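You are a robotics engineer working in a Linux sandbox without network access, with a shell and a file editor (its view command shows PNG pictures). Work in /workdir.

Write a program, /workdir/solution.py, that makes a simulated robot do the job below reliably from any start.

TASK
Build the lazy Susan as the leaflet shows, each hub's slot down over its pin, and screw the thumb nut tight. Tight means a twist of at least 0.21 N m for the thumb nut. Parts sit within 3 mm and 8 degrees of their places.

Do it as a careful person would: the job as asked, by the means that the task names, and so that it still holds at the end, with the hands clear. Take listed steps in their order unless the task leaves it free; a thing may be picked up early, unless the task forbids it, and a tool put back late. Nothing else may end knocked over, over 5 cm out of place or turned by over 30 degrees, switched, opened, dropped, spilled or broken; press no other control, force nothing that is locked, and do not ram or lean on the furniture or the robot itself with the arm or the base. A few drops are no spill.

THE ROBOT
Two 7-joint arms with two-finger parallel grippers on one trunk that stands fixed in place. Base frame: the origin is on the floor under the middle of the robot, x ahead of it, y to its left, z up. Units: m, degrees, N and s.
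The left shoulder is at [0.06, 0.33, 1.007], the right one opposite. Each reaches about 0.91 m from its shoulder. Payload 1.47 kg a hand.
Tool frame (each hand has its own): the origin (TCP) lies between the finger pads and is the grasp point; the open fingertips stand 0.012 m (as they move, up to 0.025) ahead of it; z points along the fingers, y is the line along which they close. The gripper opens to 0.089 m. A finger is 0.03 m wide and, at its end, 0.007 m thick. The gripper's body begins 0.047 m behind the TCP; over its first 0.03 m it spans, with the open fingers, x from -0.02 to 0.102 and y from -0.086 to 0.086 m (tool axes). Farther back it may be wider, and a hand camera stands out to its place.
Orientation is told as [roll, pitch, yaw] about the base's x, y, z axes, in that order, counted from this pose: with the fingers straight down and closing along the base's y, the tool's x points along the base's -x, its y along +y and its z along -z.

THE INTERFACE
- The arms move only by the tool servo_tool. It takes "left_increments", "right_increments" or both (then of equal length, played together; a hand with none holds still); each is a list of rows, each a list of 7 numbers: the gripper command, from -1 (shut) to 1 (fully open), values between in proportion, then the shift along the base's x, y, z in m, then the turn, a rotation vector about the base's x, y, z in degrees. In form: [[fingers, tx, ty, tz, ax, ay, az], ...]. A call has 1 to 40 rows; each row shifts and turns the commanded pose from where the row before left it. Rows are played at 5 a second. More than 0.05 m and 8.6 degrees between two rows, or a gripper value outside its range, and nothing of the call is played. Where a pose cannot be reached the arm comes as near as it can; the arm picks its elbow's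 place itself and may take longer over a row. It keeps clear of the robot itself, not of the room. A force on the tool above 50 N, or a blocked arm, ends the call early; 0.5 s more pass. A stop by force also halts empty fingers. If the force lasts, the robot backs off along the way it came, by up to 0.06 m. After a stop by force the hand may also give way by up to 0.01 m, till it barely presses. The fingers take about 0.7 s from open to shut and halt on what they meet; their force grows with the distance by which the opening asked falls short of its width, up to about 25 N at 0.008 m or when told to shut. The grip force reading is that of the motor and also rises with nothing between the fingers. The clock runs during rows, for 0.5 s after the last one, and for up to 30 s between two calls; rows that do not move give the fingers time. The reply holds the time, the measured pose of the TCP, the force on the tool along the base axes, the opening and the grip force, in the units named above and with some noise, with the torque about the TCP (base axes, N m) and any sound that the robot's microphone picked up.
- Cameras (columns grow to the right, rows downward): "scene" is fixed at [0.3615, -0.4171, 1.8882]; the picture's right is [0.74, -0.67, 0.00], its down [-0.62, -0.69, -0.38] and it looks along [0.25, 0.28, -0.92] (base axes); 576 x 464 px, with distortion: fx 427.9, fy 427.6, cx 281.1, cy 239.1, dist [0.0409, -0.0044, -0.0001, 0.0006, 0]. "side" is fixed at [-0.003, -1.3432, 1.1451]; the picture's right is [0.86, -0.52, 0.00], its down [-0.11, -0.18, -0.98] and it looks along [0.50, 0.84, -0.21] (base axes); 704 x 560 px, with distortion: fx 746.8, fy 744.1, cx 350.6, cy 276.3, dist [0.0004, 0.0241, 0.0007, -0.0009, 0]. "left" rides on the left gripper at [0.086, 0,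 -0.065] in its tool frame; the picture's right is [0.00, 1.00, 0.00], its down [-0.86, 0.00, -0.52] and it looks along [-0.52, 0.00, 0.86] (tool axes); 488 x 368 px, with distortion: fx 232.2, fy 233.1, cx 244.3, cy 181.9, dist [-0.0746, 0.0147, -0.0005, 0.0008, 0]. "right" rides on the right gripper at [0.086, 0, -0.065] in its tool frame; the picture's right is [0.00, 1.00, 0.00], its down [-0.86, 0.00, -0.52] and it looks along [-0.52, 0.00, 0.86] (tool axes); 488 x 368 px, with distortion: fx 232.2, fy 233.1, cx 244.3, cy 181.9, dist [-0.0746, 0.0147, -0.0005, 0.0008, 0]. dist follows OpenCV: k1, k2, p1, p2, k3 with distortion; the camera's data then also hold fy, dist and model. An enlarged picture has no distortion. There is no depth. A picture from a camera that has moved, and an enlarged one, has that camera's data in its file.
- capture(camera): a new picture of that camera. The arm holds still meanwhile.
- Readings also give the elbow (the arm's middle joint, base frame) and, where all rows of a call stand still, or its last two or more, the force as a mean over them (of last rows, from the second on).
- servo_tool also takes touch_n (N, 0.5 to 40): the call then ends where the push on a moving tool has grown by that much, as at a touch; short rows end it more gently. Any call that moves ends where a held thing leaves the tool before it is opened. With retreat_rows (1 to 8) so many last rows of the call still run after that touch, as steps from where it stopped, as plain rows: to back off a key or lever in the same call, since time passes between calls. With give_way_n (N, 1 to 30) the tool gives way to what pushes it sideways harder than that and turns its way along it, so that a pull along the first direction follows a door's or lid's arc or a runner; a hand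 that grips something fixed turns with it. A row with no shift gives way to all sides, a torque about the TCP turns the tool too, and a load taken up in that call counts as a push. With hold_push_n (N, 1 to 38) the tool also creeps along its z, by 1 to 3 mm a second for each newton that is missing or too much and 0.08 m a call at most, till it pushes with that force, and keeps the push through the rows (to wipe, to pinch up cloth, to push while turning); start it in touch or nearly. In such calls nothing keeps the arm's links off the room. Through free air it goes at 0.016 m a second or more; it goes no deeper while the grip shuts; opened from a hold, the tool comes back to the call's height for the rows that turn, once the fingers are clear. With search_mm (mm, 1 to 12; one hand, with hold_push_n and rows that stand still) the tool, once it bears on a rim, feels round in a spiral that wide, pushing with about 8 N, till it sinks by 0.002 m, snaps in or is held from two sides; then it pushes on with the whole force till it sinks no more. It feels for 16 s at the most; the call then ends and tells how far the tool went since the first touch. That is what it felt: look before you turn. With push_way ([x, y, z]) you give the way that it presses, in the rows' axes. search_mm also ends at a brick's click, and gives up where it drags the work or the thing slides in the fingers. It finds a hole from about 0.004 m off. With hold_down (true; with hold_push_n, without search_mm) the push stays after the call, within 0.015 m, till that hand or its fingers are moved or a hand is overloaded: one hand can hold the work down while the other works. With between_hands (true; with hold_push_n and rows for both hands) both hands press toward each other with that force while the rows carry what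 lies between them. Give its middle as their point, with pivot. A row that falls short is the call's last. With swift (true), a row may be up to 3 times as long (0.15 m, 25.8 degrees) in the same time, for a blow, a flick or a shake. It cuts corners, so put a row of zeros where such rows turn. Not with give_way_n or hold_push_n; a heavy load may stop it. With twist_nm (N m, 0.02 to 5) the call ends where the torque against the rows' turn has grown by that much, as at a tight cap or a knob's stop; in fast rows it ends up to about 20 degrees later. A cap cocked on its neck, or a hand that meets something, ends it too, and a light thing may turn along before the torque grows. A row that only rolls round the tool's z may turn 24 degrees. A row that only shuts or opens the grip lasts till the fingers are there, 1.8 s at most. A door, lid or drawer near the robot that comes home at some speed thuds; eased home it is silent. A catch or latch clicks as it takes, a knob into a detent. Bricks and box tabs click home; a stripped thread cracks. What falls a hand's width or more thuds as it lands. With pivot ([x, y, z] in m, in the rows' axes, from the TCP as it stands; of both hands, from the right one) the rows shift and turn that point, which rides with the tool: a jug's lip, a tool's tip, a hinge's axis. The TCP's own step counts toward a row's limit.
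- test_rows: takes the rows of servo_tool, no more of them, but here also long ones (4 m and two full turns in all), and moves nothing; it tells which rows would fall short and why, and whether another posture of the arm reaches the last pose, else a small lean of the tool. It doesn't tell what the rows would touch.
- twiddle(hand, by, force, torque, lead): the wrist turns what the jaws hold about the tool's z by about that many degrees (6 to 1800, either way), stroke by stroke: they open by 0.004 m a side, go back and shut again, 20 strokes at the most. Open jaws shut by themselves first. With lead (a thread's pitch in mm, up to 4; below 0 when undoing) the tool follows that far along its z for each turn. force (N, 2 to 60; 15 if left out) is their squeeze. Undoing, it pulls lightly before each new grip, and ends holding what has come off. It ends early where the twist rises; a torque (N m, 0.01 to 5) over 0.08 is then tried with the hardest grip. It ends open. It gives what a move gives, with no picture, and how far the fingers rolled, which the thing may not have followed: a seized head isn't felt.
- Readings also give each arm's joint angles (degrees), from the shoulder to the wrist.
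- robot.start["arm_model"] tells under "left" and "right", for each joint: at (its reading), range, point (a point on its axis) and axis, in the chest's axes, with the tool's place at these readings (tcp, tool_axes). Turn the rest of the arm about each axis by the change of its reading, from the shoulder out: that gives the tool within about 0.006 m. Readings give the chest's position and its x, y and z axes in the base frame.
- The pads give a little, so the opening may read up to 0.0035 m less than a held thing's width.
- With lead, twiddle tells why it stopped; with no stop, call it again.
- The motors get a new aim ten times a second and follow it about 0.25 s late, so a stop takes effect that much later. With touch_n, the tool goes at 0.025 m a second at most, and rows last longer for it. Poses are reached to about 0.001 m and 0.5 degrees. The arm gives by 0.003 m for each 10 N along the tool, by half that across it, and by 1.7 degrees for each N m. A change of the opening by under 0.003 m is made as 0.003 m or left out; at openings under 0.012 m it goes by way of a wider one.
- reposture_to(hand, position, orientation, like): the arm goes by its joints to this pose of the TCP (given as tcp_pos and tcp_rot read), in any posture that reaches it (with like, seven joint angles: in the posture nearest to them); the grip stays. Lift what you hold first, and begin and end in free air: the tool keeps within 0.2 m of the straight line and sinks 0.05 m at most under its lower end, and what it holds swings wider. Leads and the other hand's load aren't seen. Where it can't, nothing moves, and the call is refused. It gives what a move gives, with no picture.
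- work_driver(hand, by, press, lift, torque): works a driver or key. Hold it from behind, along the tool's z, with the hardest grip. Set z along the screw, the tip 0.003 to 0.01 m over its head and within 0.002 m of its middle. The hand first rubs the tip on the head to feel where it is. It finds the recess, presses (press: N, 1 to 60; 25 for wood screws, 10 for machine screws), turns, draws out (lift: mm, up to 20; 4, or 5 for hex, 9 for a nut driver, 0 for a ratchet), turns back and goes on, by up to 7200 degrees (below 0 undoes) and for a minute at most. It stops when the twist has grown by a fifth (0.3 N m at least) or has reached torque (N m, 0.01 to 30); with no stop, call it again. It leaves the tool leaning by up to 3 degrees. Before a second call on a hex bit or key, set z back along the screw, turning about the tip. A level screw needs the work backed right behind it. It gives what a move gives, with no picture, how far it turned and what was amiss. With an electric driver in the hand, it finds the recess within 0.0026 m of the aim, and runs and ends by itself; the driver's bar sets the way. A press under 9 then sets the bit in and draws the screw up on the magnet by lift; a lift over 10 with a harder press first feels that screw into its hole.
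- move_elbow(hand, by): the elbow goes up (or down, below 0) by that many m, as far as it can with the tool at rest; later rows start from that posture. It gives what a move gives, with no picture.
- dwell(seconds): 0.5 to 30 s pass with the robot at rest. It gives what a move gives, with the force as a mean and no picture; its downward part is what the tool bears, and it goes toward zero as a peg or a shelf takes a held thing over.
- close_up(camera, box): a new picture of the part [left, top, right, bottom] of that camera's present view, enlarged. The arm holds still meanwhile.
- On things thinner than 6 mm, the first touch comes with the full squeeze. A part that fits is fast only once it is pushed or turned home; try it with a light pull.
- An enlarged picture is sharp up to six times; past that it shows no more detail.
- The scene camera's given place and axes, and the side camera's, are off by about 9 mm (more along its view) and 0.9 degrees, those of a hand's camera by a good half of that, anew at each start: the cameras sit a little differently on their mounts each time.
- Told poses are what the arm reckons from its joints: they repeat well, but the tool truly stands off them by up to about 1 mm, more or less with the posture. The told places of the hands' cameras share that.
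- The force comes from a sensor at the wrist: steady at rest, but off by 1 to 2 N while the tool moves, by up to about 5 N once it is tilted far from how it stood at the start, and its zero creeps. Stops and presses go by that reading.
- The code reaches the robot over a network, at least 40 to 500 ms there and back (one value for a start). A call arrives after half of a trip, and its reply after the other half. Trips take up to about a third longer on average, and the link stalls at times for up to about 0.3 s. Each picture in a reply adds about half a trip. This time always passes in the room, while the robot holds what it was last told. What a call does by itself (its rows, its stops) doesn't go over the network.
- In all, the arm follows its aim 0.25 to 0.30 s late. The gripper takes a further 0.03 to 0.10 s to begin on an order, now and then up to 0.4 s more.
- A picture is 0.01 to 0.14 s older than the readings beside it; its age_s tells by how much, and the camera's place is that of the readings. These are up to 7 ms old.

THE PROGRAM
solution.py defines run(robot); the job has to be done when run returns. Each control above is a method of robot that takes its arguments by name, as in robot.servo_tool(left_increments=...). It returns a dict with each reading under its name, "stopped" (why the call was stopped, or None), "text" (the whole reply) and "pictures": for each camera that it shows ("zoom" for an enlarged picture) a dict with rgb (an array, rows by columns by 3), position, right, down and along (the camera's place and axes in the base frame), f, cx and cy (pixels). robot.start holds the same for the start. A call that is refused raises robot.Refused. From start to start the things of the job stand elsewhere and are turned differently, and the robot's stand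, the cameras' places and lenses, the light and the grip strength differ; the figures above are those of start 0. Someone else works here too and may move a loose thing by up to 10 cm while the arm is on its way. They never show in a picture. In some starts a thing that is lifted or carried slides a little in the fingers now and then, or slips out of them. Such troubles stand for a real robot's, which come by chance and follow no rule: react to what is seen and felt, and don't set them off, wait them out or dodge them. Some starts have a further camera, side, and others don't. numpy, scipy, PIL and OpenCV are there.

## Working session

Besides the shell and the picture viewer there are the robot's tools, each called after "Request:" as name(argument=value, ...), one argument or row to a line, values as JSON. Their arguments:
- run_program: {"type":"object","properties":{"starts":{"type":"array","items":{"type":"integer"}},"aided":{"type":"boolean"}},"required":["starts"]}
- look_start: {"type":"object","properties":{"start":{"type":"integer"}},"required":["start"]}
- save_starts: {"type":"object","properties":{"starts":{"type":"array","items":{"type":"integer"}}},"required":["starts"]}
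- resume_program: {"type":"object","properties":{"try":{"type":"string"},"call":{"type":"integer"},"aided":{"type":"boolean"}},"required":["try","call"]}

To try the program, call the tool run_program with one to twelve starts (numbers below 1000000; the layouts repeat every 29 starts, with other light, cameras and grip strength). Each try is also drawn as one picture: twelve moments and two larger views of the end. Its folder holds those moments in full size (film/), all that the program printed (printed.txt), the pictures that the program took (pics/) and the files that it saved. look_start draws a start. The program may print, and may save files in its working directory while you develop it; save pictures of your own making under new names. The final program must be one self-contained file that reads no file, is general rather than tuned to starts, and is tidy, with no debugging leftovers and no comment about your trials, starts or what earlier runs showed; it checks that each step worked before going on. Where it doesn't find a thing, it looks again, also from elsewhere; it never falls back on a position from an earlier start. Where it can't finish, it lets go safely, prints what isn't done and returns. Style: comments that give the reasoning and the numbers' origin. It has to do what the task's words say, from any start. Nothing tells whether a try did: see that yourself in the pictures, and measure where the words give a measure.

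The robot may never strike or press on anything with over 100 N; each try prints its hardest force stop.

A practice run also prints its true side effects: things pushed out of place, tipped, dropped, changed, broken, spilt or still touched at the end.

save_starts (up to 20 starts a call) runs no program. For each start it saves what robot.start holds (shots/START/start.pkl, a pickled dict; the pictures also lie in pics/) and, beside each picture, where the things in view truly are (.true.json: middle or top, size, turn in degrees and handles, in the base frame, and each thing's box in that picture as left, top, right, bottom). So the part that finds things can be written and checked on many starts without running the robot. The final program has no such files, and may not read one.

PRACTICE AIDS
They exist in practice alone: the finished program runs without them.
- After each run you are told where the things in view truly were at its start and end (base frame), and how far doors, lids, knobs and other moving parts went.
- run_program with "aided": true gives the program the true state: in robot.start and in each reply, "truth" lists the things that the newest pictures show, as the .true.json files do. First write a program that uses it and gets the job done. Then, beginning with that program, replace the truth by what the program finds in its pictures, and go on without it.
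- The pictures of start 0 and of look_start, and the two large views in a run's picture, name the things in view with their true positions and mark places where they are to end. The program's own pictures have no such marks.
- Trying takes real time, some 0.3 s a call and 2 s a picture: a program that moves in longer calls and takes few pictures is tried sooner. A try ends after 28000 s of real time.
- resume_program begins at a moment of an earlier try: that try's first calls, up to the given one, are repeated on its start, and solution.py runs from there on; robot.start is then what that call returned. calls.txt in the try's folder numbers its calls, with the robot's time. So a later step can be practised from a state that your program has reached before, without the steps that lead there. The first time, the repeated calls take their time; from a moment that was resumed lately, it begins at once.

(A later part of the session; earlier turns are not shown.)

```bash
cd /workdir; cat dev/n.sh; dev/n.sh 065_start133 175 280 | cut -c1-220
```

```text
#!/bin/bash
# n.sh run from to [width] : log lines between two call numbers
awk -v a=$2 -v b=$3 '{ if ($1 ~ /^[0-9]+$/) n=$1; if (n>=a && n<=b) print }' /workdir/runs/$1/log.txt | sed -E 's/serv //; s/\["?(left|right) joints allow[^]]*\]"?\]?//; s/  +/ /g; s/\[ /[/g; s/, /,/g; s/F \[[^]]*\] M [-0-9.]+ //; s/stopped in row/stop/' | cut -c1-${4:-130} | head -60
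175 t392 r 4 [0.7632 -0.1087 1.0657] az17 o 0.0319 [19 23 -1 103 5 -5 -4] 
176 t394 r 3 [0.764 -0.1085 1.0573] az17 o 0.0319 [19 23 -1 103 5 -6 -4] 
177 t395 r 3 [0.7638 -0.108 1.0583] az18 o 0.0319 [18 23 0 103 6 -6 -4] 
178 t400 r 18 [0.7634 -0.1082 1.0117] az18 o 0.0319 [17 27 2 105 5 -12 -5] touch 
179 t406 r 29 [0.7645 -0.1086 0.8847] az18 o 0.0319 [15 43 4 105 3 -28 -4] touch ['stop 29 (right hand): the force on the tool cha
180 t408 r 3 [0.7646 -0.1086 0.8847] az18 o 0.0479 [15 43 4 105 3 -28 -4] 
181 t410 r 3 [0.7613 -0.1087 0.9073] az18 o 0.0479 [15 39 4 106 4 -26 -4] 
182 t412 r 3 [0.7614 -0.1087 0.9074] az18 o 0.0239 [15 39 4 106 4 -26 -4] 
183 t414 r 6 [0.7613 -0.1101 0.8984] az18 o 0.0239 [15 40 4 106 3 -28 -4] touch ['stop 5 (right hand): the force on the tool chang
 ~ over collar 3.4
184 t415 r 3 [0.7614 -0.1101 0.8985] az18 o 0.0479 [15 40 4 106 3 -28 -4] 
185 t417 r 3 [0.7611 -0.109 0.8908] az18 o 0.0479 [15 42 4 106 3 -28 -4] 
186 t419 r 3 [0.7611 -0.109 0.8909] az18 o 0.0319 [15 42 4 106 3 -28 -4] 
187 t420 r 3 [0.7614 -0.1101 0.8929] az18 o 0.0319 [15 41 4 106 3 -28 -4] 
188 t422 r 7 [0.7622 -0.1096 0.8911] az18 o 0.0319 [15 42 4 106 3 -29 -4] touch ['stop 6 (right hand): the force on the tool chang
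189 t424 r 3 [0.7623 -0.1095 0.8911] az17 o 0.0479 [15 42 4 106 3 -29 -4] 
190 t426 r 3 [0.7607 -0.1102 0.9062] az17 o 0.0479 [15 40 4 107 3 -28 -4] 
191 t427 r 3 [0.7607 -0.1101 0.9063] az17 o 0.0239 [15 40 4 107 3 -28 -4] 
192 t429 r 6 [0.761 -0.1093 0.8981] az17 o 0.0239 [15 41 4 106 3 -29 -4] touch ['stop 4 (right hand): the force on the tool change
 ~ over collar 3.3
193 t430 r 3 [0.761 -0.1094 0.9032] az17 o 0.0239 [15 40 4 107 3 -28 -4] 
!! fit the lower collar: the collar stands 3 mm over its seat
194 t432 r 3 [0.761 -0.1093 0.9032] az17 o 0.0479 [15 40 4 107 3 -28 -4] 
195 t434 r 3 [0.7607 -0.1097 0.9168] az17 o 0.0479 [15 38 4 107 4 -27 -4] 
196 t435 r 3 [0.7606 -0.1097 0.9166] az17 o 0.0239 [15 38 4 107 4 -27 -4] 
197 t438 r 8 [0.7612 -0.1096 0.8979] az17 o 0.0239 [15 41 4 106 3 -29 -4] touch ['stop 7 (right hand): the force on the tool chang
 ~ over collar 3.2
198 t439 r 3 [0.7612 -0.1096 0.8979] az17 o 0.0479 [15 41 4 106 3 -29 -4] 
199 t441 r 3 [0.7611 -0.1095 0.8912] az17 o 0.0479 [15 42 4 106 3 -30 -4] 
200 t443 r 3 [0.7611 -0.1095 0.8911] az17 o 0.0319 [15 42 4 106 3 -30 -4] 
201 t444 r 3 [0.7612 -0.1095 0.8922] az17 o 0.0319 [15 42 4 106 3 -30 -4] 
202 t446 r 7 [0.7616 -0.1093 0.8909] az17 o 0.0319 [15 42 4 106 3 -31 -4] touch ['stop 6 (right hand): the force on the tool chang
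203 t448 r 3 [0.7616 -0.1093 0.8909] az17 o 0.0479 [15 42 4 106 3 -31 -4] 
204 t450 r 3 [0.7607 -0.1099 0.9068] az17 o 0.0479 [15 40 4 107 3 -29 -4] 
205 t452 r 3 [0.7607 -0.1099 0.9068] az17 o 0.0239 [15 40 4 107 3 -29 -4] 
206 t453 r 6 [0.7608 -0.11 0.8979] az17 o 0.0239 [15 41 4 107 3 -30 -4] touch ['stop 4 (right hand): the force on the tool changed
 ~ over collar 3.3
207 t454 r 3 [0.7605 -0.11 0.903 ] az17 o 0.0239 [15 40 4 107 3 -30 -4] 
!! fit the lower collar: the collar stands 3 mm over its seat
208 t456 r 3 [0.7605 -0.11 0.903 ] az17 o 0.0479 [15 40 4 107 3 -30 -4] 
209 t458 r 3 [0.7599 -0.109 0.9172] az17 o 0.0479 [15 38 4 107 4 -28 -4] 
210 t459 r 3 [0.76 -0.1089 0.9172] az17 o 0.0239 [15 38 4 107 4 -28 -4] 
211 t461 r 8 [0.7601 -0.1089 0.8982] az17 o 0.0239 [15 41 4 107 4 -30 -4] touch ['stop 6 (right hand): the force on the tool chang
 ~ over collar 3.6
212 t463 r 3 [0.7605 -0.1096 0.8977] az17 o 0.0479 [15 41 4 107 3 -30 -4] 
213 t465 r 3 [0.7604 -0.1097 0.8914] az17 o 0.0479 [15 42 4 106 3 -31 -4] 
214 t466 r 3 [0.7604 -0.1097 0.8914] az17 o 0.0319 [15 42 4 106 3 -31 -4] 
215 t468 r 3 [0.7598 -0.1091 0.8931] az17 o 0.0319 [15 42 4 106 3 -31 -4] 
216 t470 r 7 [0.7609 -0.1091 0.891 ] az17 o 0.0319 [15 42 4 106 3 -32 -4] touch ['stop 6 (right hand): the force on the tool chang
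217 t472 r 3 [0.761 -0.1091 0.891 ] az17 o 0.0479 [15 42 4 106 3 -32 -4] 
218 t473 r 3 [0.76 -0.1094 0.9064] az17 o 0.0479 [15 40 4 107 3 -30 -4] 
219 t475 r 3 [0.76 -0.1095 0.9065] az17 o 0.0239 [15 40 4 107 3 -30 -4] 
220 t477 r 6 [0.7606 -0.1094 0.8977] az17 o 0.0239 [15 42 4 107 3 -31 -4] touch ['stop 5 (right hand): the force on the tool chang
 ~ over collar 3.3
221 t478 r 3 [0.7606 -0.1093 0.9025] az17 o 0.0239 [15 41 4 107 3 -31 -4] 
!! fit the lower collar: the collar stands 3 mm over its seat
222 t480 r 3 [0.7607 -0.1093 0.9025] az17 o 0.0479 [15 41 4 107 3 -31 -4] 
223 t482 r 3 [0.7594 -0.1099 0.9163] az17 o 0.0479 [15 39 4 108 3 -30 -4] 
224 t484 r 3 [0.7594 -0.1099 0.9163] az17 o 0.0239 [15 39 4 108 3 -30 -4] 
225 t486 r 8 [0.7604 -0.1098 0.8975] az17 o 0.0239 [15 42 4 107 3 -32 -4] touch ['stop 6 (right hand): the force on the tool chang
```

```bash
cd /workdir; cat src/00_head.py; sed -n 1,430p src/50_job.py
```

```text
"""Build the lazy Susan: pole, two tiers (pin, hub, ring, shelf, collar), pivot plate and thumb nut.

Everything is located by laying a part's known outline over the edges in the hand cameras' pictures.
Lengths are in m and angles in degrees, except inside fits, where small turns are in radians.
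"""
from collections import namedtuple
from contextlib import suppress
from functools import partial
from itertools import product

import cv2
import numpy as np
from scipy.spatial.transform import Rotation

# ---------------------------------------------------------------- the kit, as measured in close-ups

TABLE = 0.740                 # height of the table top
BASE_HALF, BASE_TOP = 0.1098, TABLE + 0.0114
SOCKET_TOP, SOCKET_R = TABLE + 0.042, 0.0189
SLOT_HALF = (0.0043, 0.0096)              # the socket's slot; its long side lies along the base's y

# The pole's own frame: origin in the middle of its shoulder, z up the pole, x along the cross holes.
POLE_R, POLE_LENGTH = 0.0095, 0.2247      # from the shoulder to the top face
TANG_HALF, TANG_LENGTH = (0.004, 0.0093), 0.025
STUD_R, STUD_LENGTH, PITCH = 0.004, 0.0208, 0.00125
HOLE_R, HOLE_HEIGHTS = 0.0034, (0.020, 0.1355)
POLE_ON_REST = TABLE + 0.019              # height of its axis as it is laid out

PIN_R, PIN_HALF = 0.003, 0.025
PIN_ON_REST = TABLE + 0.0165
PIN_THROUGH = 0.028                       # from this depth on, a pin's tip shows behind the pole

# radius and height are those of what the fingers take (for a shelf, its boss); bore is the hole's
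# radius, bevel its lead-in; grip is how high over the part's underside the fingers' low corner goes.
Round = namedtuple("Round", "radius height bore bevel grip")
ROUND = {
    "hub": Round(0.0219, 0.022, 0.010, 0.0008, 0.005),
    "ring": Round(0.0209, 0.008, 0.010, 0.0007, 0.0018),
    "shelf": Round(0.017, 0.030, 0.010, 0.0003, 0.011),
    "collar": Round(0.0159, 0.014, 0.010, 0.0006, 0.003),
    "plate": Round(0.0269, 0.012, 0.0044, 0.0007, 0.002),
    "nut": Round(0.0158, 0.015, 0.0046, 0.0008, 0.0035),
}
TRAY_R, TRAY_HEIGHT = 0.128, 0.026        # a shelf's rim
TRAY_FLOOR = 0.004                        # the thickness of its floor
DOT_R, DOT_CIRCLE = 0.0018, 0.020         # the four dots on either face of the pivot plate
NOTCH_WIDTH = 0.007                       # the slot in a hub's underside
HUB_DROP = 0.006                          # a seated hub's underside is this far under its pin's axis

# ---------------------------------------------------------------- the gripper, in its tool frame

FULL_OPENING = 0.089
PAD_HALF = 0.0147
# A finger's pad, back and links as blocks: half width along x, then corners as (y, z) from the pad's tip.
FINGER_BLOCKS = [(0.0158, [(-0.0006, -0.0005), (0.008, -0.0005), (0.008, -0.04), (-0.0006, -0.04)]),
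                 (0.0158, [(0.005, -0.0185), (0.0125, -0.0185), (0.0125, -0.04), (0.005, -0.04)]),
                 (0.021, [(0.0, -0.038), (0.016, -0.038), (0.045, -0.066), (0.045, -0.07), (0.0, -0.07)])]
# Ranges along x, y and z of the body's front, the body and wrist, the box under it and the camera.
BODY_BOXES = [((-0.02, 0.04), (-0.05, 0.05), (-0.06, -0.047)), ((-0.032, 0.045), (-0.05, 0.05), (-0.24, -0.08)),
              ((-0.054, -0.04), (-0.028, 0.028), (-0.14, -0.081)), ((0.06, 0.102), (-0.04, 0.04), (-0.09, -0.052))]
CAMERA_AT = np.array([0.086, 0.0, -0.065])
CAMERA_AXES = np.array([[0.0, 1.0, 0.0], [-0.8561, 0.0, -0.5168], [-0.5168, 0.0, 0.8561]])

ORIGIN, UP = np.zeros(3), np.array([0.0, 0.0, 1.0])


def fingertip(opening):
    """How far the tips stand ahead of the TCP: they swing on 55 mm links, from 12 mm (open) to 25 mm."""
    return np.sqrt(0.055 ** 2 - (opening / 2 - 0.009) ** 2) - 0.030


def low_corner(opening):
    """The pads' corner that is lowest with the camera on top."""
    return np.array([-PAD_HALF, 0, fingertip(opening)])


# ---------------------------------------------------------------- the job

# The tool's axes in the pole's frame, and where the pole's axis passes between the pads.
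POLE_GRIP, POLE_IN_TOOL = tool(68, 90), np.array([0, 0, 0.018])
MIDDLE = np.array([0.75, -0.06, TABLE])   # of the room that the work takes up
TIGHT = 0.21        # N m, from the task
WRIST_LEVEL = 18    # with the right hand's fingers down, its last joint reads 0 at this azimuth of the camera


class Job:
    def __init__(self, robot):
        self.left, self.right = self.hands = Hand(robot, "left"), Hand(robot, "right")
        self.bench = Bench()
        self.wanted = ["pole", "plate", "nut"] + ["pin", "hub", "ring", "shelf", "collar"] * 2
        # A step that went wrong goes on from what these tell.
        self.attempts = 0
        self.worker = self.right    # the hand that fetched the step's part
        self.taken = None           # that part, and the pose that it was taken in
        self.way_back = []          # poses that it has been swung through since
        self.awkward = None         # where the usual grip failed
        self.lost_at = MIDDLE       # where a part last slipped
        self.on_pole = False        # whether the part has left the fingers on the pole
        self.pin_depth = None       # how deep the pin that is being fitted sticks in its hole
        self.pin_yaw = 0.0          # the way that the newest pin lies in its hole
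        self.nut_turns, self.nut_missed = 0.0, False

    # ------------------------------------------------------------ moving about and looking

    def other(self, hand):
        return self.left if hand is self.right else self.right

    def hand_for(self, place):
        """The hand on that side of the table, with the other one out of its way."""
        hand = self.left if place[1] > MIDDLE[1] + 0.04 else self.right
        self.park(self.other(hand))
        if hand.astray:
            self.park(hand)
        return hand

    def travel(self, hand, place, axes, point=ORIGIN, within=0.004):
        for corner in self.bench.route(hand, (place - axes @ point, axes)):
            if not hand.is_at(*corner):
                hand.go(*corner, within=within)

    def park(self, hand):
        """Out of the other hand's way, before its own shoulder, where there is room to right the arm."""
        if hand.sign * (hand.tcp[1] - hand.home[1]) < -0.02 or hand.tcp[2] < hand.home[2] - 0.02 or hand.astray:
            self.travel(hand, hand.home, hand.home_axes)
        if hand.astray:
            hand.reposture(*hand.pose, ELBOW_UP)

    def overlook(self, hand, place, turn=0, heights=(0.095, 0.15, 0.24)):
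        """Bring a camera over a place, from as near to a side and as low as there is room for."""
        floor = at_height(place, self.bench.floor_under(place))
        sides = hand.facing(place) + np.array(sorted(range(-40, 41, 20), key=lambda side: abs(side - turn)))
        poses = [(floor + up * UP - 0.085 * heading(side), tool(side)) for up in heights for side in sides]
        room = clearance(hand_shape(hand.order), poses, self.bench.blocks())
        for i in np.argsort(-np.minimum(room, 0.015), kind="stable"):
            if room[i] > 0.005 and hand.reaches(*poses[i]):
                return self.travel(hand, *poses[i])
        raise Mishap(f"no room to look at {np.round(place, 2)}")

    @property
    def side(self):
        """Each attempt looks from another side."""
        return (0, -20, 20, -40, 40)[self.attempts % 5]

    def scan(self, hand, sought=None):
        seen = self.bench.update(hand.look(), set(self.wanted), sought)
        self.bench.prune(self.wanted)
        return seen

    def survey(self):
        """Two pictures of each half of the table, with the fingers shut so that they hide little."""
        for hand, outer, inner in ((self.left, 0.38, 0.14), (self.right, -0.50, -0.26)):
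            hand.reposture(np.array([0.52, outer, 0.89]), tool(0, 56), ELBOW_UP)
            hand.set_fingers(0)
            self.scan(hand)
            hand.go(np.array([0.52, inner, 0.89]), tool(-10 * hand.sign, 56))
            view = hand.look()
            self.bench.see_base(view)
            self.bench.update(view, set(self.wanted))
        self.bench.prune(self.wanted)

    def search(self, kind, found):
        """Look at one part of the table and of the trays after another, from where a thing was lost
        outward, till found() is true."""
        places = [np.array([x, y, TABLE]) for x in (0.6, 0.8) for y in (-0.52, -0.3, -0.1, 0.12, 0.36)]
        places += [at_height(f.centre + 0.07 * heading(a), f.high) for f in self.bench.floors() if f.low > TABLE for a in (120, -120)]
        for place in [self.lost_at] + sorted(places, key=lambda p: apart(p, self.lost_at)):
            if found():
                return
            hand = self.hand_for(place)
            hand.order = 0
            with suppress(Mishap):
                self.overlook(hand, place, self.side, (0.15, 0.2, 0.26))
                self.scan(hand, kind)

    def find_base(self):
        """The base is loose, so after a mishap it may be elsewhere, with the pole if that stands in it."""
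        for hand in self.hands:
            self.park(self.other(hand))
            hand.order = 0
            self.travel(hand, np.array([0.52, MIDDLE[1] + 0.2 * hand.sign, 0.89]), tool(self.side / 2 - 20 * hand.sign, 56))
            if self.bench.see_base(hand.look()):
                return
        if self.bench.socket is None:
            raise Mishap("the base is not to be seen")

    def misplacement(self, socket):
        """How far a place of the base lies outside the zone in which both arms can do their work at the pole.
        The fingers need 3 cm between the board and the lying pole; after a mishap, 4 cm are asked for."""
        left, right = (apart(socket, hand.arm.shoulder) for hand in self.hands)
        board = self.bench.base_blocks()[0]._replace(centre=socket)
        crowding = [0.04 - beside(board, pole.place) for pole in self.bench.all("pole") if self.attempts]
        return max(left - 0.866, right - 0.79, 0.68 - right, abs(socket[1] + 0.1) - 0.06, *crowding)

    def slide_base_back(self):
        """Slide a base that has been pushed out of that zone back by its socket, no farther than needed."""
        bench, start = self.bench, self.bench.socket
        board = np.mgrid[-1:1:12j, -1:1:12j, 0:1].reshape(3, -1).T * BASE_HALF + (BASE_TOP - SOCKET_TOP - 0.005) * UP
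        blocks = [*bench.rests, *map(block_of, bench.things)]

        def cost(goal):
            room = clearance(board, [(place, yawed(bench.yaw)) for place in np.linspace(start, goal, 5)[1:]], blocks).min()
            return apart(start, goal) - 10 * min(room, 0.008)

        places = start + np.mgrid[-0.15:0.16:0.01, -0.15:0.16:0.01, 0:1].reshape(3, -1).T
        goal = min((place for place in places if self.misplacement(place) < -0.01), key=cost)
        hand = self.left if start[1] > 0 else self.right
        self.park(self.other(hand))
        # The pads take the socket's upper 15 mm, with their middles at its widest.
        point = low_corner(2 * SOCKET_R) + tool(0).T @ [-0.008, 0, 0.015]
        hand.order = 2 * SOCKET_R + 0.03
        self.travel(hand, start + 0.02 * UP - 0.05 * heading(hand.facing(start)), tool(hand.facing(start)), point)
        socket, bench.yaw, share = locate_base(hand.look(), start, bench.yaw)
        if share < 0.6 or hand.feel(socket, 4, point, 0.005) > 0.003:
            hand.shift(0.03 * UP)
            raise Mishap("the base is not where it was seen")
        hand.grasp("base", socket, np.eye(3), 2 * SOCKET_R)
        short = hand.feel(goal, 15, point, 0.005)
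        hand.release(0.03)
        bench.socket = at_height(hand.at(point), SOCKET_TOP)
        self.leave(hand)
        bench.socket, bench.yaw, _ = locate_base(hand.look(), bench.socket, bench.yaw)
        self.park(hand)
        if short > 0.01:
            raise Mishap("the base does not slide")

    def calibrate(self, hand):
        """Three pictures of the socket from different sides tell how the hand's camera truly sits."""
        if self.attempts or self.bench.socket is None:
            self.find_base()
        self.park(self.other(hand))
        views = []
        for turn, offset, opening in ((0, (-0.07, 0, 0.04), 0.05), (-14, (-0.06, 0.04, 0.11), FULL_OPENING),
                                      (12, (-0.1, -0.04, 0.05), 0.02)):
            towards = hand.facing(self.bench.socket) + turn
            hand.order = opening
            self.travel(hand, self.bench.socket + yawed(towards) @ np.multiply(offset, [1, hand.sign, 1]), tool(towards))
            views.append(hand.look())
        mount, socket, yaw, share = calibrate_on_base(views, self.bench.socket, self.bench.yaw)
        if share < 0.7:
            raise Mishap("the base is not where it was seen")
        hand.mount, self.bench.socket, self.bench.yaw = mount, socket, yaw

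    # ------------------------------------------------------------ fetching

    def choose(self, kind):
        """A thing that has come down on another one goes first, else the one nearest to the pole, since
        the shelves will overhang it. Returns the hand for it, too."""
        bench, count = self.bench, self.wanted.count(kind)
        self.search(kind, lambda: len(bench.all(kind)) >= count)
        likeliest = sorted(bench.all(kind), key=lambda t: -t.score)[:count]
        if not likeliest:
            raise Mishap(f"no {kind} is to be seen")
        thing = min(likeliest, key=lambda t: (-bench.floor_under(t.place), apart(t.place, bench.socket)))
        # A pin is taken along its length, so what counts is the side where the wrist will be.
        wrist = thing.place - 0.25 * heading(wrap(thing.yaw, 180)) * (kind == "pin" and abs(wrap(thing.yaw, 180)) < 50)
        self.worker = self.hand_for(self.right.home if kind == "pole" else wrist)
        return self.worker, thing

    def confirm(self, hand, thing):
        """Look at a thing from a hand's width away, which also brings the map of its surroundings up to date."""
        hand.order = {"pole": 0, "pin": 0.02}.get(thing.kind, 0.06)
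        self.overlook(hand, thing.place, self.side)
        self.bench.forget(thing)
        for seen in self.scan(hand, thing.kind):
            if seen.kind == thing.kind and apart(seen.place, thing.place) < (0.08 if thing.kind == "pole" else 0.04):
                return seen
        raise Mishap(f"the {thing.kind} is not where it was seen")

    def roomiest(self, thing, opening, place, options):
        """Of grips (tool axes, the tool's point that goes to place, cost in degrees), the one that best
        keeps clear of other things, and the room that it has."""
        shape, blocks = hand_shape(opening), self.bench.blocks_round(thing)
        room = np.min([clearance(shape, [(place + up * UP - axes @ point, axes) for axes, point, _ in options], blocks)
                       for up in (0, 0.015)], 0)
        # Up to 8 mm of room, each mm is worth 10 degrees of a less handy grip.
        best = np.argmax(1e4 * np.minimum(room, 0.008) - [cost for _, _, cost in options])
        return options[best][0], options[best][1], room[best]

    def take(self, hand, thing, place, axes, width, lift):
        hand.grasp(thing.kind, place, axes, width)
        self.bench.forget(thing)
        self.taken, self.way_back, self.awkward = (thing, hand.pose), [], None
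        hand.shift(lift * UP, step=0.012)

    def is_awkward(self, thing):
        return self.awkward is not None and apart(self.awkward, thing.place) < 0.015

    def fetch_round(self, hand, thing):
        """Take a round part by its sides with the pads' low corners, which leaves its bore open to view."""
        kind, part = thing.kind, ROUND[thing.kind]
        thing = self.confirm(hand, thing)
        view = hand.look(thing.place + part.height * UP, 0.04)
        foot, _ = locate_lying(view, kind, thing.place)
        axes, towards = np.eye(3), hand.facing(foot)
        turns = [(turn, abs(turn)) for turn in range(-40, 41, 5)]
        upside_down = kind == "hub" and shows_notch_on_top(view, foot)
        if kind == "hub" and not upside_down and not self.is_awkward(thing):
            slot, score = locate_notch(view, foot)
            if score < 0.15:
                raise Mishap("the hub's slot is not to be seen")
            axes = yawed(slot)
            # The turn from the slot to the tool is kept at the pole, where the slot must lie along the pin.
            at_pole = hand.facing(self.bench.socket)
            turns = [(wrap(slot + at_pole + there - self.pin_yaw - towards, 180), there) for there in range(-21, 22, 3)]
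            turns = [(here, max(abs(here), 2 * abs(there))) for here, there in turns]
        # The part's middle lies 1.5 mm behind the corner, so that the pads take it at its widest.
        point = low_corner(2 * part.radius) - tool(0).T @ [0.0015, 0, part.grip]
        hand.order = 2 * part.radius + 0.016
        grip, _, room = self.roomiest(thing, hand.order, foot, [(tool(towards + turn), point, cost) for turn, cost in turns])
        if kind != "shelf" and (room < 0 or self.is_awkward(thing) or not hand.reaches(foot - grip @ point, grip)):
            self.lay_in_the_open(hand, thing, foot, axes)
            raise Mishap(f"the {kind} lay awkwardly")
        self.awkward = foot
        self.travel(hand, foot + (part.height + 0.018) * UP, grip, point)
        foot, share = locate_lying(hand.look(foot + part.height * UP, 0.04), kind, foot)
        if share < 0.6:
            raise Mishap(f"the {kind} is not where it was seen")
        hand.go(foot + (part.height + 0.005) * UP, grip, point)
        if hand.feel(foot, 3, point, 0.004) > 0.003:
            hand.shift(0.04 * UP)
            raise Mishap(f"the fingers met something beside the {kind}")
        self.take(hand, thing, foot, axes, 2 * part.radius, 0.045)
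        if upside_down:
            self.turn_over(hand, thing)
            raise Mishap("the hub lay upside down")

    def turn_over(self, hand, thing):
        """Two quarter turns about the line between the pads. Between them the part stands on its rim,
        and the fingers stay round it so that it cannot roll away. With the fingers tipped back, the
        arm reaches only 0.55 m and the camera hangs low, 0.11 m beyond them."""
        part, goal = ROUND[thing.kind], self.bench.free_place(hand, 0.59, 0.11)
        before, after = tool(hand.facing(goal)), tool(hand.facing(goal), -30)
        middle = hand.load.place + part.height / 2 * hand.load.axes[:, 2]
        self.travel(hand, goal + 0.05 * UP, before, middle)
        hand.go(goal + 0.05 * UP, after, middle)
        hand.feel(goal + (part.radius - 0.005) * UP, 3, middle)
        hand.release(0.008)
        # Taken here, both the part on its rim and the part laid flat leave the pads clear of the table.
        place, middle = hand.at(middle), np.array([0.004, 0, fingertip(2 * part.radius) - 0.005])
        hand.go(place + 0.001 * UP, before, middle, 0.01)
        hand.grasp(thing.kind, place, np.eye(3), 2 * part.radius)
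        hand.shift(0.02 * UP)
        hand.go(goal + 0.05 * UP, after, middle)
        hand.feel(goal, 3, middle)
        hand.release()
        self.bench.enter([thing._replace(place=goal)])
        hand.shift(0.05 * UP)
        hand.go(goal + 0.1 * UP, before)

    def lay_in_the_open(self, hand, thing, place, axes):
        """Take a small part from above, and lay it where and how the usual grip can take it.
        axes have x along a pin or a hub's slot."""
        is_pin = thing.kind == "pin"
        towards, low = hand.facing(place), place + (-0.004 if is_pin else 0.002) * UP

        def seed(grip):
            return towards, 30, 0, 100, 0, 30, wrap(towards - azimuth(grip[:, 0]))

        # A pin that lies along a wall is taken by its ends.
        ways = [(2 * PIN_R, (0, 180)), (2 * PIN_HALF, (90, 270))] if is_pin else [(2 * ROUND[thing.kind].radius, range(0, 360, 15))]
        for width, turns in ways:
            options = []
            for pitch, turn in product((0, 30, 45), turns):
                grip, corner = axes @ tool(turn, pitch), low_corner(width)
                if abs(seed(grip)[6]) < 130 and hand.reaches(place + 0.04 * UP - grip @ corner, grip, seed(grip)):
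                    options += [(grip, corner * [x, 1, 1], pitch + abs(seed(grip)[6]) / 4 + 20 * abs(x))
                                for x in ([1] if pitch else [0, 0.7, -0.7])]
            if options:
                grip, point, room = self.roomiest(thing, width + 0.013, low, options)
                if room > -0.001:
                    break
        else:
            raise Mishap(f"the fingers cannot get at the {thing.kind}")
        hand.order = width + 0.013
        self.travel(hand, hand.home, hand.axes)
        hand.reposture(hand.home + 0.02 * UP, grip, seed(grip))
        self.travel(hand, low + 0.035 * UP, grip, point)
        hand.feel(low, 3, point)
        self.take(hand, thing, place, axes, width, 0.04)
        goal = self.bench.free_place(hand, 0.71) + PIN_R * is_pin * UP
        skew = wrap(azimuth(grip[:, 0]) - azimuth(axes[:, 0]))
        level = yawed(hand.facing(goal) + wrap(skew, 180) - skew)
        self.travel(hand, goal + 0.02 * UP, level @ hand.load.axes.T, hand.load.place)
        hand.feel(goal - 0.015 * UP, 3, hand.load.place)
        hand.release(0.012)
        self.bench.enter([thing._replace(place=goal, yaw=azimuth(level[:, 0]))])
        hand.shift(0.1 * UP)
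        self.travel(hand, hand.home, hand.axes)
        hand.reposture(hand.home, hand.home_axes, ELBOW_UP)

    def put_back(self, hand):
        """Set what the hand holds down where it came from. A wide swing is undone the way it was
        made, since the shortest way round may run the wrist into its stop."""
        thing, (tcp, axes) = self.taken
        self.park(self.other(hand))
        while self.way_back:
            hand.go(*self.way_back.pop())
        self.travel(hand, tcp + 0.03 * UP, axes)
        hand.feel(tcp - 0.005 * UP, 3)
        hand.release(0.012)
        hand.shift(0.045 * UP)
        self.bench.enter([thing])

    # ------------------------------------------------------------ the pole

    def fetch_pole(self):
        """Take the pole by its middle from above, with the camera towards its stud."""
        hand, thing = self.choose("pole")
        thing = self.confirm(hand, thing)
        # Tang and stud look much alike from above, so both ways round are fitted in full.
        view = hand.look(thing.place, 0.125)
        middle, yaw, scores = max((locate_lying_pole(view, thing.place, thing.yaw + end, 0.012) for end in (0, 180)),
                                  key=lambda fit: fit[2][1:].sum())
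        if scores.min() < 0.3:
            raise Mishap("the pole's ends are not to be told")
        axes = lying_axes(np.radians(yaw)) @ POLE_GRIP
        hand.order = 0.034
        hand.shift(0.08 * UP)
        hand.reposture(middle + 0.15 * UP, axes, (20, 30, 0, 100, 0, 50, wrap(WRIST_LEVEL - yaw)))
        hand.go(middle - 0.05 * axes[:, 2], axes, POLE_IN_TOOL)
        middle, yaw, scores = locate_lying_pole(hand.look(), middle, yaw, 0.005)
        if scores[:2].min() < 0.3:
            raise Mishap("the pole is not where it was seen")
        lying = lying_axes(np.radians(yaw))
        axes = lying @ POLE_GRIP
        hand.go(middle - 0.03 * axes[:, 2], axes, POLE_IN_TOOL)
        if hand.feel(middle, 4, POLE_IN_TOOL, 0.005) > 0.003:
            hand.shift(-0.05 * axes[:, 2])
            raise Mishap("the fingers met something beside the pole")
        self.take(hand, thing, middle - POLE_LENGTH / 2 * lying[:, 2], lying, 2 * POLE_R, 0.03)
        self.bench.rests.append(Block(middle, yaw, (0.09, 0.016), 0, TABLE, POLE_ON_REST + 0.002))
        return hand, yaw

    def stand_pole(self):
        """The right hand holds the pole over the socket, and the left one looks at both from two sides."""
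        if self.attempts:
            self.find_base()
        if self.misplacement(self.bench.socket) > 0:
            self.slide_base_back()
        (hand, yaw), bench = self.fetch_pole(), self.bench
        # The stud is first swung to the left while the pole lies level, the way that the wrist has room for.
        turn, grip = 80 - WRIST_LEVEL - wrap(yaw - WRIST_LEVEL), yawed(bench.yaw) @ POLE_GRIP
        way = [(hand.tcp + 0.17 * UP, yawed(share * turn) @ hand.axes) for share in (0, 0.5, 1)]
        way.append((bench.socket + [-0.06, 0, 0.2] - grip @ POLE_IN_TOOL, grip))
        way += [(bench.socket + (TANG_LENGTH + height) * UP - grip @ hand.load.place, grip) for height in (0.09, 0.015)]
        for pose in way:
            self.way_back.append(hand.pose)
            hand.go(*pose)
        stations = [((-0.118, 0.02, 0.018), -28), ((-0.038, 0.125, 0.028), -42)]
        self.left.order = FULL_OPENING
        for _ in range(4):
            views = []
            for offset, towards in stations:
                self.travel(self.left, bench.socket + offset, tool(towards, 64))
                views.append(self.left.look(bench.socket + 0.025 * UP, 0.042))
            stations.reverse()
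            shoulder, axes, socket, yaw, share = locate_tang(views, *hand.held(), bench.socket, bench.yaw)
            if share < 0.5:
                raise Mishap("the tang and the socket are not to be seen")
            # The left camera tells how they lie to each other; the hands' own reckonings differ by up to 2 mm.
            hand.saw_held(shoulder, axes)
            bench.socket, bench.yaw = socket, yaw
            tip = hand.load.place - TANG_LENGTH * hand.load.axes[:, 2]
            hand.aim(socket + 0.003 * UP, yawed(yaw) @ hand.load.axes.T, tip)
            if hand.feel(socket - (TANG_LENGTH + 0.003) * UP, 5, tip, 0.002) < 0.006:
                break
            hand.go(socket + 0.008 * UP, None, tip)
        else:
            raise Mishap("the tang does not enter the socket")
        hand.release(0.03)
        hand.shift(-0.05 * hand.axes[:, 2])
        bench.top = socket + POLE_LENGTH * UP
        bench.stack.append(drum(ORIGIN, 0.012, TABLE, bench.top[2] + STUD_LENGTH))
        self.wanted.remove("pole")
        hand.shift(np.array([-0.05, -0.1, 0.03]))
        hand.reposture(np.array([0.58, socket[1] - 0.2, 0.9]), tool(8), ELBOW_UP)

    # ------------------------------------------------------------ pins

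    def fetch_pin(self, hand, thing):
        """Take a pin just behind its middle, which on its rest is between the two cradles."""
        thing = self.confirm(hand, thing)
        views = [hand.look(thing.place, 0.04)]
        self.overlook(hand, thing.place, wrap(azimuth(hand.axes[:, 2]) - hand.facing(thing.place) + 40, 80))
        views.append(hand.look(thing.place, 0.04))
        outward = hand.facing(thing.place) + wrap(thing.yaw - hand.facing(thing.place), 180)
        middle, axes, share = locate_lying_pin(views, thing.place, outward)
        if share < 0.5:
            raise Mishap("the pin is not where it was seen")
        # In these axes x runs along the pin and z up.
        along = axes @ pin_axes(0, 0).T
        on_floor = middle[2] - self.bench.floor_under(middle) < 0.008
        point = low_corner(2 * PIN_R) + tool(0).T @ [0.003, 0, 0.0045]
        rolls = [0] if on_floor else range(-18, 19, 6)
        options = [(along @ about(heading(0), roll) @ tool(0), point, 3 * abs(roll)) for roll in rolls]
        hand.order = 0.017
        grip, _, room = self.roomiest(thing, hand.order, middle, options)
        if room < 0 or self.is_awkward(thing) or not hand.reaches(middle - grip @ point, grip):
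            self.lay_in_the_open(hand, thing, middle, along)
            raise Mishap("the pin lay awkwardly")
        self.awkward = middle
        above = unit(np.cross(grip[:, 1], axes[:, 2]))
        self.travel(hand, middle + 0.02 * above, grip, point)
        middle, seen, share = relocate_pin(hand.look(middle, 0.035), middle, axes)
```

```bash
cd /workdir; sed -n 430,840p src/50_job.py
```

```text
        middle, seen, share = relocate_pin(hand.look(middle, 0.035), middle, axes)
        if share < 0.5:
            raise Mishap("the pin is not where it was seen")
        hand.aim(middle + 0.012 * above, seen @ axes.T @ grip, point)
        # Beside a pin that lies flat, the pads meet the floor 1.5 mm early.
        if hand.feel(middle, 3, point, 0.002) > 0.002 + 0.0015 * on_floor:
            hand.shift(0.02 * above)
            raise Mishap("the fingers met something beside the pin")
        self.take(hand, thing, middle, seen, 2 * PIN_R, 0.014)
        if not on_floor:
            self.bench.rests.append(block_of(thing))

    def watch_hole(self, hand, hole):
        """Bring a hand's camera to where it sees a hole from the side, past the other hand."""
        offset, towards = ((-0.038, 0.135, 0.018), -50) if hand is self.left else ((-0.078, -0.085, 0.014), 45)
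        hand.order = FULL_OPENING
        self.travel(hand, hole + offset, tool(towards, 62))

    def start_pin(self, height):
        """Stick a pin 12 mm into its hole, which is as far as it stands out of the fingers."""
        if self.attempts and not self.bench.has_shelf:
            self.find_base()
        hand, thing = self.choose("pin")
        self.fetch_pin(hand, thing)
        helper, hole, yaw = self.other(hand), self.bench.socket + height * UP, self.bench.yaw
        # The left arm points along the hole only with its hand rolled to the side.
        grip = about(heading(yaw), -50 if hand is self.left else 0) @ tool(yaw)
        tip = hand.load.place + PIN_HALF * hand.load.axes[:, 2]
        self.travel(hand, hole - (POLE_R + 0.015) * heading(yaw), grip, tip)
        self.watch_hole(helper, hole)
        for _ in range(8):
            views = [h.look((hole + hand.at(tip)) / 2, 0.035) for h in (hand, helper)]
            hole, _, middle, axes, share = locate_pin_at_hole(*views, hole, yaw, *hand.held())
            if share < 0.5:
                raise Mishap("the pin and its hole are not to be seen")
            hand.saw_held(middle, axes)
            tip = hand.load.place + PIN_HALF * hand.load.axes[:, 2]
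            mouth = hole - POLE_R * heading(yaw)
            near = np.linalg.norm(hand.at(tip) - mouth) < 0.007
            hand.aim(mouth - 0.004 * heading(yaw), swing(axes[:, 2], heading(yaw)) @ hand.axes, tip)
            if near:
                self.pin_depth = 0.011
                if hand.feel(mouth + 0.012 * heading(yaw), 4, tip, 0.002) < 0.004:
                    break
                self.pin_depth = None
                hand.go(mouth - 0.005 * heading(yaw), None, tip)
        else:
            raise Mishap("the pin does not enter its hole")
        hand.release(0.012)
        hand.shift(-0.04 * heading(yaw))

    def centre_pin(self, hole):
        """The right hand takes the pin by its tail, levels it and slides it till it stands out equally."""
        hand, yaw = self.right, self.bench.yaw
        if self.left.astray:
            self.park(self.left)
        self.watch_hole(self.left, hole)
        # The tail goes 9.5 mm between the pads, so high up that their upper corners stay off the pole.
        tail = np.array([0.006, 0, fingertip(2 * PIN_R)]) - 0.0095 * tool(0).T @ heading(0)
        for tolerance in (0.001, 0.001, 0.0013, 0.0018, 0.0022):
            hand.order = 0.05
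            self.travel(hand, hole - 0.075 * heading(yaw), tool(yaw), tail)
            centre = hole + (self.pin_depth - 0.0345) * heading(yaw)
            lookers = [self.left] if self.pin_depth > PIN_THROUGH else [hand, self.left]
            views = [h.look(centre, 0.04) for h in lookers]
            for depth in (self.pin_depth, 0.011, 0.021, 0.032, 0.042):
                seen, middle, axes, share = locate_pin_in_hole(views, hole, yaw, depth)
                if share >= 0.5:
                    break
            else:
                self.pin_depth, self.lost_at = None, hole
                raise Mishap("the pin is not to be seen in its hole")
            out = (middle - seen) @ heading(yaw)
            if abs(out) < tolerance:
                self.pin_depth, self.pin_yaw = None, azimuth(axes[:, 2])
                return
            if hand in lookers:
                hole = seen
            # Shutting swings the pin square to the pads.
            hanging = pin_axes(np.radians(yaw), np.arcsin(axes[2, 2]))
            middle = at_height(hole + out * heading(yaw), hole[2] + middle[2] - seen[2])
            end, grip = middle - PIN_HALF * hanging[:, 2], swing(heading(yaw), hanging[:, 2]) @ tool(yaw)
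            hand.order = 0.02
            hand.go(end - 0.006 * heading(yaw), grip, tail)
            hand.aim(end, grip, tail)
            hand.grasp("pin", middle, hanging, 2 * PIN_R)
            hand.aim(at_height(middle, hole[2] - 0.0002), tool(yaw), hand.load.place)
            short = hand.feel(hole, 4, hand.load.place, 0.002)
            self.pin_depth = PIN_HALF + POLE_R + np.sign(out) * short
            hand.release(0.012)
            hand.shift(-0.02 * heading(yaw))
        raise Mishap("the pin does not slide home")

    def fit_pin(self, height):
        if self.pin_depth is None:
            self.start_pin(height)
        self.centre_pin(self.bench.socket + height * UP)
        self.wanted.remove("pin")

    # ------------------------------------------------------------ parts that go over the pole

    def see_top(self, hand, bare):
        """The pole leans in its socket as the last touch left it, by up to 8 mm at its top."""
        top, share = locate_pole_top(hand.look(self.bench.top + 0.008 * UP, 0.04), self.bench.top, bare)
        if share < 0.55:
            raise Mishap("the pole's top is not where it was seen")
        self.bench.top = at_height(top, self.bench.top[2])

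    def hover(self, hand, towards, point):
        """Go to where the camera sees the pole's top past a held part. The wrist is nearly straight up there,
        and a hand that arrives from the side may twist it round, which costs 10 cm of reach. So the hand
        arrives pointing away from its shoulder, by way of its home if need be, and only then turns."""
        def pose(towards):
            return self.bench.top + (STUD_LENGTH + 0.014) * UP - 0.07 * heading(towards) - tool(towards) @ point, tool(towards)

        straight = pose(hand.facing(self.bench.top))
        way = self.bench.route(hand, straight)
        joints = hand.arm.follow(hand.joints, [p for a, b in zip([hand.pose] + way, way) for p in line(a, b)])
        if joints is None or abs(joints[6]) > 55:
            self.travel(hand, hand.home, hand.home_axes)
            hand.lift_elbow()
        # With the upper arm nearly upright as well, the tool wanders by a centimetre, which does no harm here.
        self.travel(hand, *straight, within=0.015)
        if not hand.is_at(*pose(towards), within=0.015):
            hand.go(*pose(towards), within=0.015)

    def bring_over(self, hand, towards):
        """Hold the part upright 5 mm over the stud's tip."""
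        kind = hand.load.kind
        self.hover(hand, towards, hand.load.place)
        view = hand.look(hand.held()[0] + ROUND[kind].height * UP, 0.04)
        foot, axes, share = locate_held(view, kind, *hand.held())
        if share < 0.55:
            raise Mishap(f"the {kind} has shifted too far in the fingers")
        hand.saw_held(foot, axes)
        if kind != "shelf":
            self.see_top(hand, bare=kind != "nut")
        upright = swing(hand.held()[1][:, 2], UP) @ hand.axes
        hand.go(self.bench.top + (STUD_LENGTH + 0.012) * UP, upright, hand.load.place)
        hand.aim(self.bench.top + (STUD_LENGTH + 0.005) * UP, upright, hand.load.place)

    def on_axis(self, z):
        """The point of the leaning pole's axis at a height."""
        socket, top = self.bench.socket, self.bench.top
        return socket + (top - socket) * (z - socket[2]) / (top[2] - socket[2])

    def leave(self, hand):
        hand.shift(0.03 * UP - 0.06 * heading(azimuth(hand.axes[:, 2])))

    def lower(self, hand, seat):
        """Lead the held part down till it bears on something. Tells whether the pole is in its bore."""
        kind, top = hand.load.kind, self.bench.top[2]
        rim = top + STUD_LENGTH * (kind == "plate")
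        for _ in range(4):
            entering = hand.held()[0][2] > top - 0.015
            if not entering or hand.feel(self.on_axis(max(seat - 0.004, top - 0.02)), 4, hand.load.place) < 0.004:
                if hand.held()[0][2] > seat + 0.004:
                    hand.feel(self.on_axis(seat - 0.004), 6, hand.load.place, 0.005)
            z = hand.held()[0][2]
            if z > rim - 0.004:
                return False
            # A part may have slid some mm in the pads unseen, and a hub may ride on its pin.
            if z < seat + (0.015 if kind == "hub" else 0.008):
                break
            # It has tipped in the pads and jams; a pull would draw the pole out of its socket. Rocked by
            # twice its play, it turns in the pads till it lies against one side, whichever way it was.
            play = min(np.degrees(0.001 / min(rim - z, ROUND[kind].height)), 8)
            middle = hand.load.place + min(rim - z, ROUND[kind].height) / 2 * hand.load.axes[:, 2]
            for tip in (2 * play, -play):
                hand.go(hand.at(middle), about(hand.axes[:, 1], tip) @ hand.axes, middle)
            hand.saw_held(hand.at(middle) - (hand.at(middle)[2] - z) * UP, swing(hand.held()[1][:, 2], UP) @ hand.held()[1])
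        return True

    def put_on(self, kind, seat):
        """Fetch a part, lead it down the pole to its seat (a height) and let go."""
        if self.attempts and not self.bench.has_shelf:
            self.find_base()
        hand, thing = self.choose(kind)
        towards = hand.facing(self.bench.socket)
        if kind == "shelf":
            # A shelf hides the pole from the camera above it, so the look comes first.
            hand.order = 0.05
            self.hover(hand, towards, low_corner(0.05))
            self.see_top(hand, bare=True)
        self.fetch_round(hand, thing)
        if kind == "hub":
            towards += wrap(self.pin_yaw - azimuth(tool(towards) @ hand.load.axes[:, 0]), 180)
        self.lead_down(hand, seat, towards)

    def lead_down(self, hand, seat, towards):
        for _ in range(3):
            self.bring_over(hand, towards)
            if self.lower(hand, seat):
                self.on_pole = True
                return hand.release()
            self.lift_off(hand)
        raise Mishap(f"the {hand.load.kind} does not go over the pole")

    def lift_off(self, hand):
        self.on_pole = False
        hand.go(self.on_axis(self.bench.top[2] + STUD_LENGTH + 0.014), None, hand.load.place, 0.015)

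    def feel_foot(self, hand, kind, seat):
        """How far over its seat a part on the pole is: the fingers straddle the pole, 2.5 mm from it,
        and come down on the part's top. That holds however it lay in the fingers."""
        part, point = ROUND[kind], low_corner(0.024)
        top = seat + part.height
        if hand.order < 2 * part.radius:
            hand.set_fingers(2 * part.radius + 0.016)
        hand.go(self.on_axis(max(top + 0.012, hand.at(point)[2] + part.height)), None, point)
        hand.set_fingers(0.024)
        hand.feel(self.on_axis(top - 0.006), 3, point, 0.005)
        return hand.at(point)[2] - top

    def reseat(self, hand, kind, seat, over):
        """Take a part again that has come to rest too high: on the pole's top, or a hub on its pin."""
        part = ROUND[kind]
        hand.set_fingers(2 * part.radius + 0.016)
        hand.go(self.on_axis(seat + over + part.height / 2), None, low_corner(2 * part.radius), 0.01)
        hand.grasp(kind, self.on_axis(seat + over), np.eye(3), 2 * part.radius)
        if seat + over > self.bench.top[2] - 0.004:
            self.lift_off(hand)
            return self.lead_down(hand, seat, azimuth(hand.axes[:, 2]))
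        for turn in (7, -14, 21, -28, 35, -42) if kind == "hub" else (0,):
            hand.go(self.on_axis(seat + over + 0.002), yawed(turn) @ hand.axes, hand.load.place)
            if hand.feel(self.on_axis(seat - 0.004), 6, hand.load.place, 0.002) < 0.007:
                break
        hand.release()

    def slide_on(self, kind, seat):
        if not self.on_pole:
            self.put_on(kind, seat)
        hand = self.worker
        over = self.feel_foot(hand, kind, seat)
        if over > 0.003:
            self.reseat(hand, kind, seat, over)
            over = self.feel_foot(hand, kind, seat)
        if over > 0.003:
            hand.shift(0.005 * UP)
            raise Mishap(f"the {kind} stands {1000 * over:.0f} mm over its seat")
        self.leave(hand)
        if over < -0.0035:
            self.on_pole = False
            raise Mishap(f"the {kind} is not on the pole")
        radius, height = (TRAY_R, TRAY_HEIGHT) if kind == "shelf" else (ROUND[kind].radius, ROUND[kind].height)
        self.bench.stack.append(drum(ORIGIN, radius, seat, seat + height))
        self.wanted.remove(kind)

    # ------------------------------------------------------------ the thumb nut

    def turn_about(self, hand, place, point, start, end, pitch, settle):
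        steps = np.linspace(start, end, int(abs(end - start) / 5) + 2)[1:]
        hand.play([(place - tool(a, pitch) @ point, tool(a, pitch)) for a in steps], settle)

    def stroke_range(self, hand, place, point, pitch, most):
        """The azimuths between which the hand can swing about the nut with its elbow bent by 80 degrees.
        With less, the joints race for each degree of swing, and the hand strays from its arc."""
        middle, ends = hand.facing(place), []
        for way in (1, -1):
            joints, end = ELBOW_UP, middle
            for towards in middle + way * np.arange(0, most + 1, 2.5):
                joints = hand.arm.solve(place - tool(towards, pitch) @ point, tool(towards, pitch), joints)
                if joints is None or joints[3] < 80:
                    break
                end = towards
            ends.append(end)
        return ends

    def start_nut(self):
        """Set the nut on the stud and give it its first turn in the same grip, so that the thread takes it."""
        hand, thing = self.choose("nut")
        self.fetch_round(hand, thing)
        start, end = self.stroke_range(hand, self.bench.top + STUD_LENGTH * UP, hand.load.place, 60, 25)
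        self.bring_over(hand, start)
        tip = self.bench.top + STUD_LENGTH * UP
        if not 0.002 < hand.feel(tip - 0.007 * UP, 2, hand.load.place, 0.001) < 0.012:
            hand.shift(0.02 * UP)
            raise Mishap("the nut does not meet the stud")
        # With the wrist nearly straight, the elbow swings twice as far as the hand. Done fast, that
        # jolts the pole, and the pins slide in their holes.
        foot, turned = hand.held()[0] - 0.0008 * UP, yawed(end - start) @ hand.axes
        hand.play(line(hand.pose, (foot - turned @ hand.load.place, turned), hand.load.place, turn=1.5))
        self.on_pole, self.nut_turns = True, 0.0
        hand.release()

    def tighten_nut(self):
        """Stroke by stroke, with the fingers nearly level so that the nut lies well between the pads."""
        hand, pitch = self.right, 82
        if self.bench.over_pole(self.worker.at(low_corner(0))):
            self.leave(self.worker)
        self.park(self.left)
        if hand.astray:
            self.park(hand)
        foot = self.bench.top + (STUD_LENGTH - 0.001) * UP
        point = np.array([-0.015, 0, 0.012]) - tool(0, pitch).T @ (0.008 * UP)
        start, end = self.stroke_range(hand, foot, point, pitch, 45)
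        room = 0.03     # between the nut and the open fingers as they swing back
        hand.order = 2 * ROUND["nut"].radius + room
        self.travel(hand, foot - 0.04 * heading(start), tool(start, pitch), point)
        hand.go(foot, None, point, 0.01)
        seated, twists = self.bench.top[2] + ROUND["plate"].height, []
        while self.nut_turns < 12:
            place = at_height(foot, max(foot[2] - PITCH * self.nut_turns, seated))
            self.turn_about(hand, place, point, azimuth(hand.axes[:, 2]), start, pitch, 3)
            if np.linalg.norm(hand.at(point) - place) > 0.003:
                hand.go(place, None, point, 0.01)
            idle = hand.moment[2]
            try:
                hand.grasp("nut", place, np.eye(3), 2 * ROUND["nut"].radius)
            except Mishap:
                # Missed twice running, it has fallen off, unless the thread already holds it.
                self.on_pole, self.lost_at = self.nut_turns > 1.5 or not self.nut_missed, foot
                self.nut_missed = True
                self.leave(hand)
                raise
            self.nut_missed = False
            # The twist rises within 5 degrees and is read well only at rest: short steps for the last turn.
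            stops = np.linspace(start, end, 2 if self.nut_turns < 5.4 else round((start - end) / 13) + 1)
            for a, b in zip(stops, stops[1:]):
                # A dip of 1 mm presses with some 5 N. A pull would unload the base, which then turns along.
                self.turn_about(hand, hand.at(point) - 0.001 * (a == start) * UP, point, a, b, pitch, 4)
                if hand.moment[2] - idle > TIGHT + 0.09:
                    break
            self.nut_turns += (start - b) / 360
            # The sensor's zero changes with the posture, so the twist is what goes when the fingers open.
            loaded = hand.moment[2]
            hand.release(room)
            twists.append(loaded - hand.moment[2])
            # It is read to 0.015 N m. Weak fingers slip early; then the mean of three strokes has to do.
            if twists[-1] > TIGHT + 0.05 or sum(twists[-3:]) / 3 > TIGHT + 0.015:
                self.leave(hand)
                # The stud stands 8.8 mm out of the plate, which is 7 turns less the thread's lead-in.
                if self.nut_turns < 4.5:
                    raise Unfinished("the thumb nut binds before it is down")
                print(f"The thumb nut took {twists[-1]:.2f} N m.")
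                return
        raise Unfinished("the thumb nut does not come tight")

    def fit_nut(self):
        if not self.on_pole:
            self.start_nut()
        self.tighten_nut()

    # ------------------------------------------------------------ the whole

    def steps(self):
        yield "look over the table", self.survey
        for hand in (self.right, self.left):
            yield f"check the {hand.side} camera", partial(self.calibrate, hand)
        yield "stand the pole in the base", self.stand_pole
        for tier, height in zip(("lower", "upper"), HOLE_HEIGHTS):
            yield f"fit the {tier} pin", partial(self.fit_pin, height)
            seat = SOCKET_TOP + height - HUB_DROP
            for kind in ("hub", "ring", "shelf", "collar"):
                yield f"fit the {tier} {kind}", partial(self.slide_on, kind, seat)
                seat += ROUND[kind].height
        yield "fit the pivot plate", partial(self.slide_on, "plate", SOCKET_TOP + POLE_LENGTH)
        yield "screw the thumb nut tight", self.fit_nut

    def empty_hands(self):
        """What is on the pole or in it already is let go there; anything else is put back."""
        for hand in self.hands:
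            if not hand.load:
                continue
            place, _ = hand.held()
            if self.pin_depth or self.bench.over_pole(place) and place[2] < self.bench.top[2] + STUD_LENGTH:
                self.on_pole = True
                hand.release()
            else:
                self.put_back(hand)

    def attempt(self, name, step):
        self.on_pole = False
        for self.attempts in range(10):
            try:
                self.empty_hands()
                return step()
            except (Mishap, ValueError) as mishap:  # the latter from a fit that breaks down
                print(f"{name}: {mishap}")
                if isinstance(mishap, Slipped):
                    self.lost_at, self.on_pole = mishap.place, self.bench.over_pole(mishap.place)
        raise Unfinished("ten attempts failed")

    def withdraw(self):
        """End with the hands empty and clear. A load that cannot be put back is set down where it is."""
        with suppress(Mishap):
            self.empty_hands()
        for hand in self.hands:
            if hand.load:
                hand.feel(at_height(hand.tcp, TABLE), 3, step=0.005)
                hand.release()
                self.leave(hand)
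            self.park(hand)


def run(robot):
    job = Job(robot)
    steps = list(job.steps())
    try:
        while steps:
            job.attempt(*steps[0])
            steps.pop(0)
        print("The lazy Susan is built.")
    except Exception as trouble:    # whatever it is, the hands still have to let go
        print(f"Stopped: {trouble}. Not done: {', '.join(name for name, _ in steps)}.")
    try:
        job.withdraw()
    except (Mishap, robot.Refused) as trouble:
        print(f"The hands are not parked: {trouble}")
```

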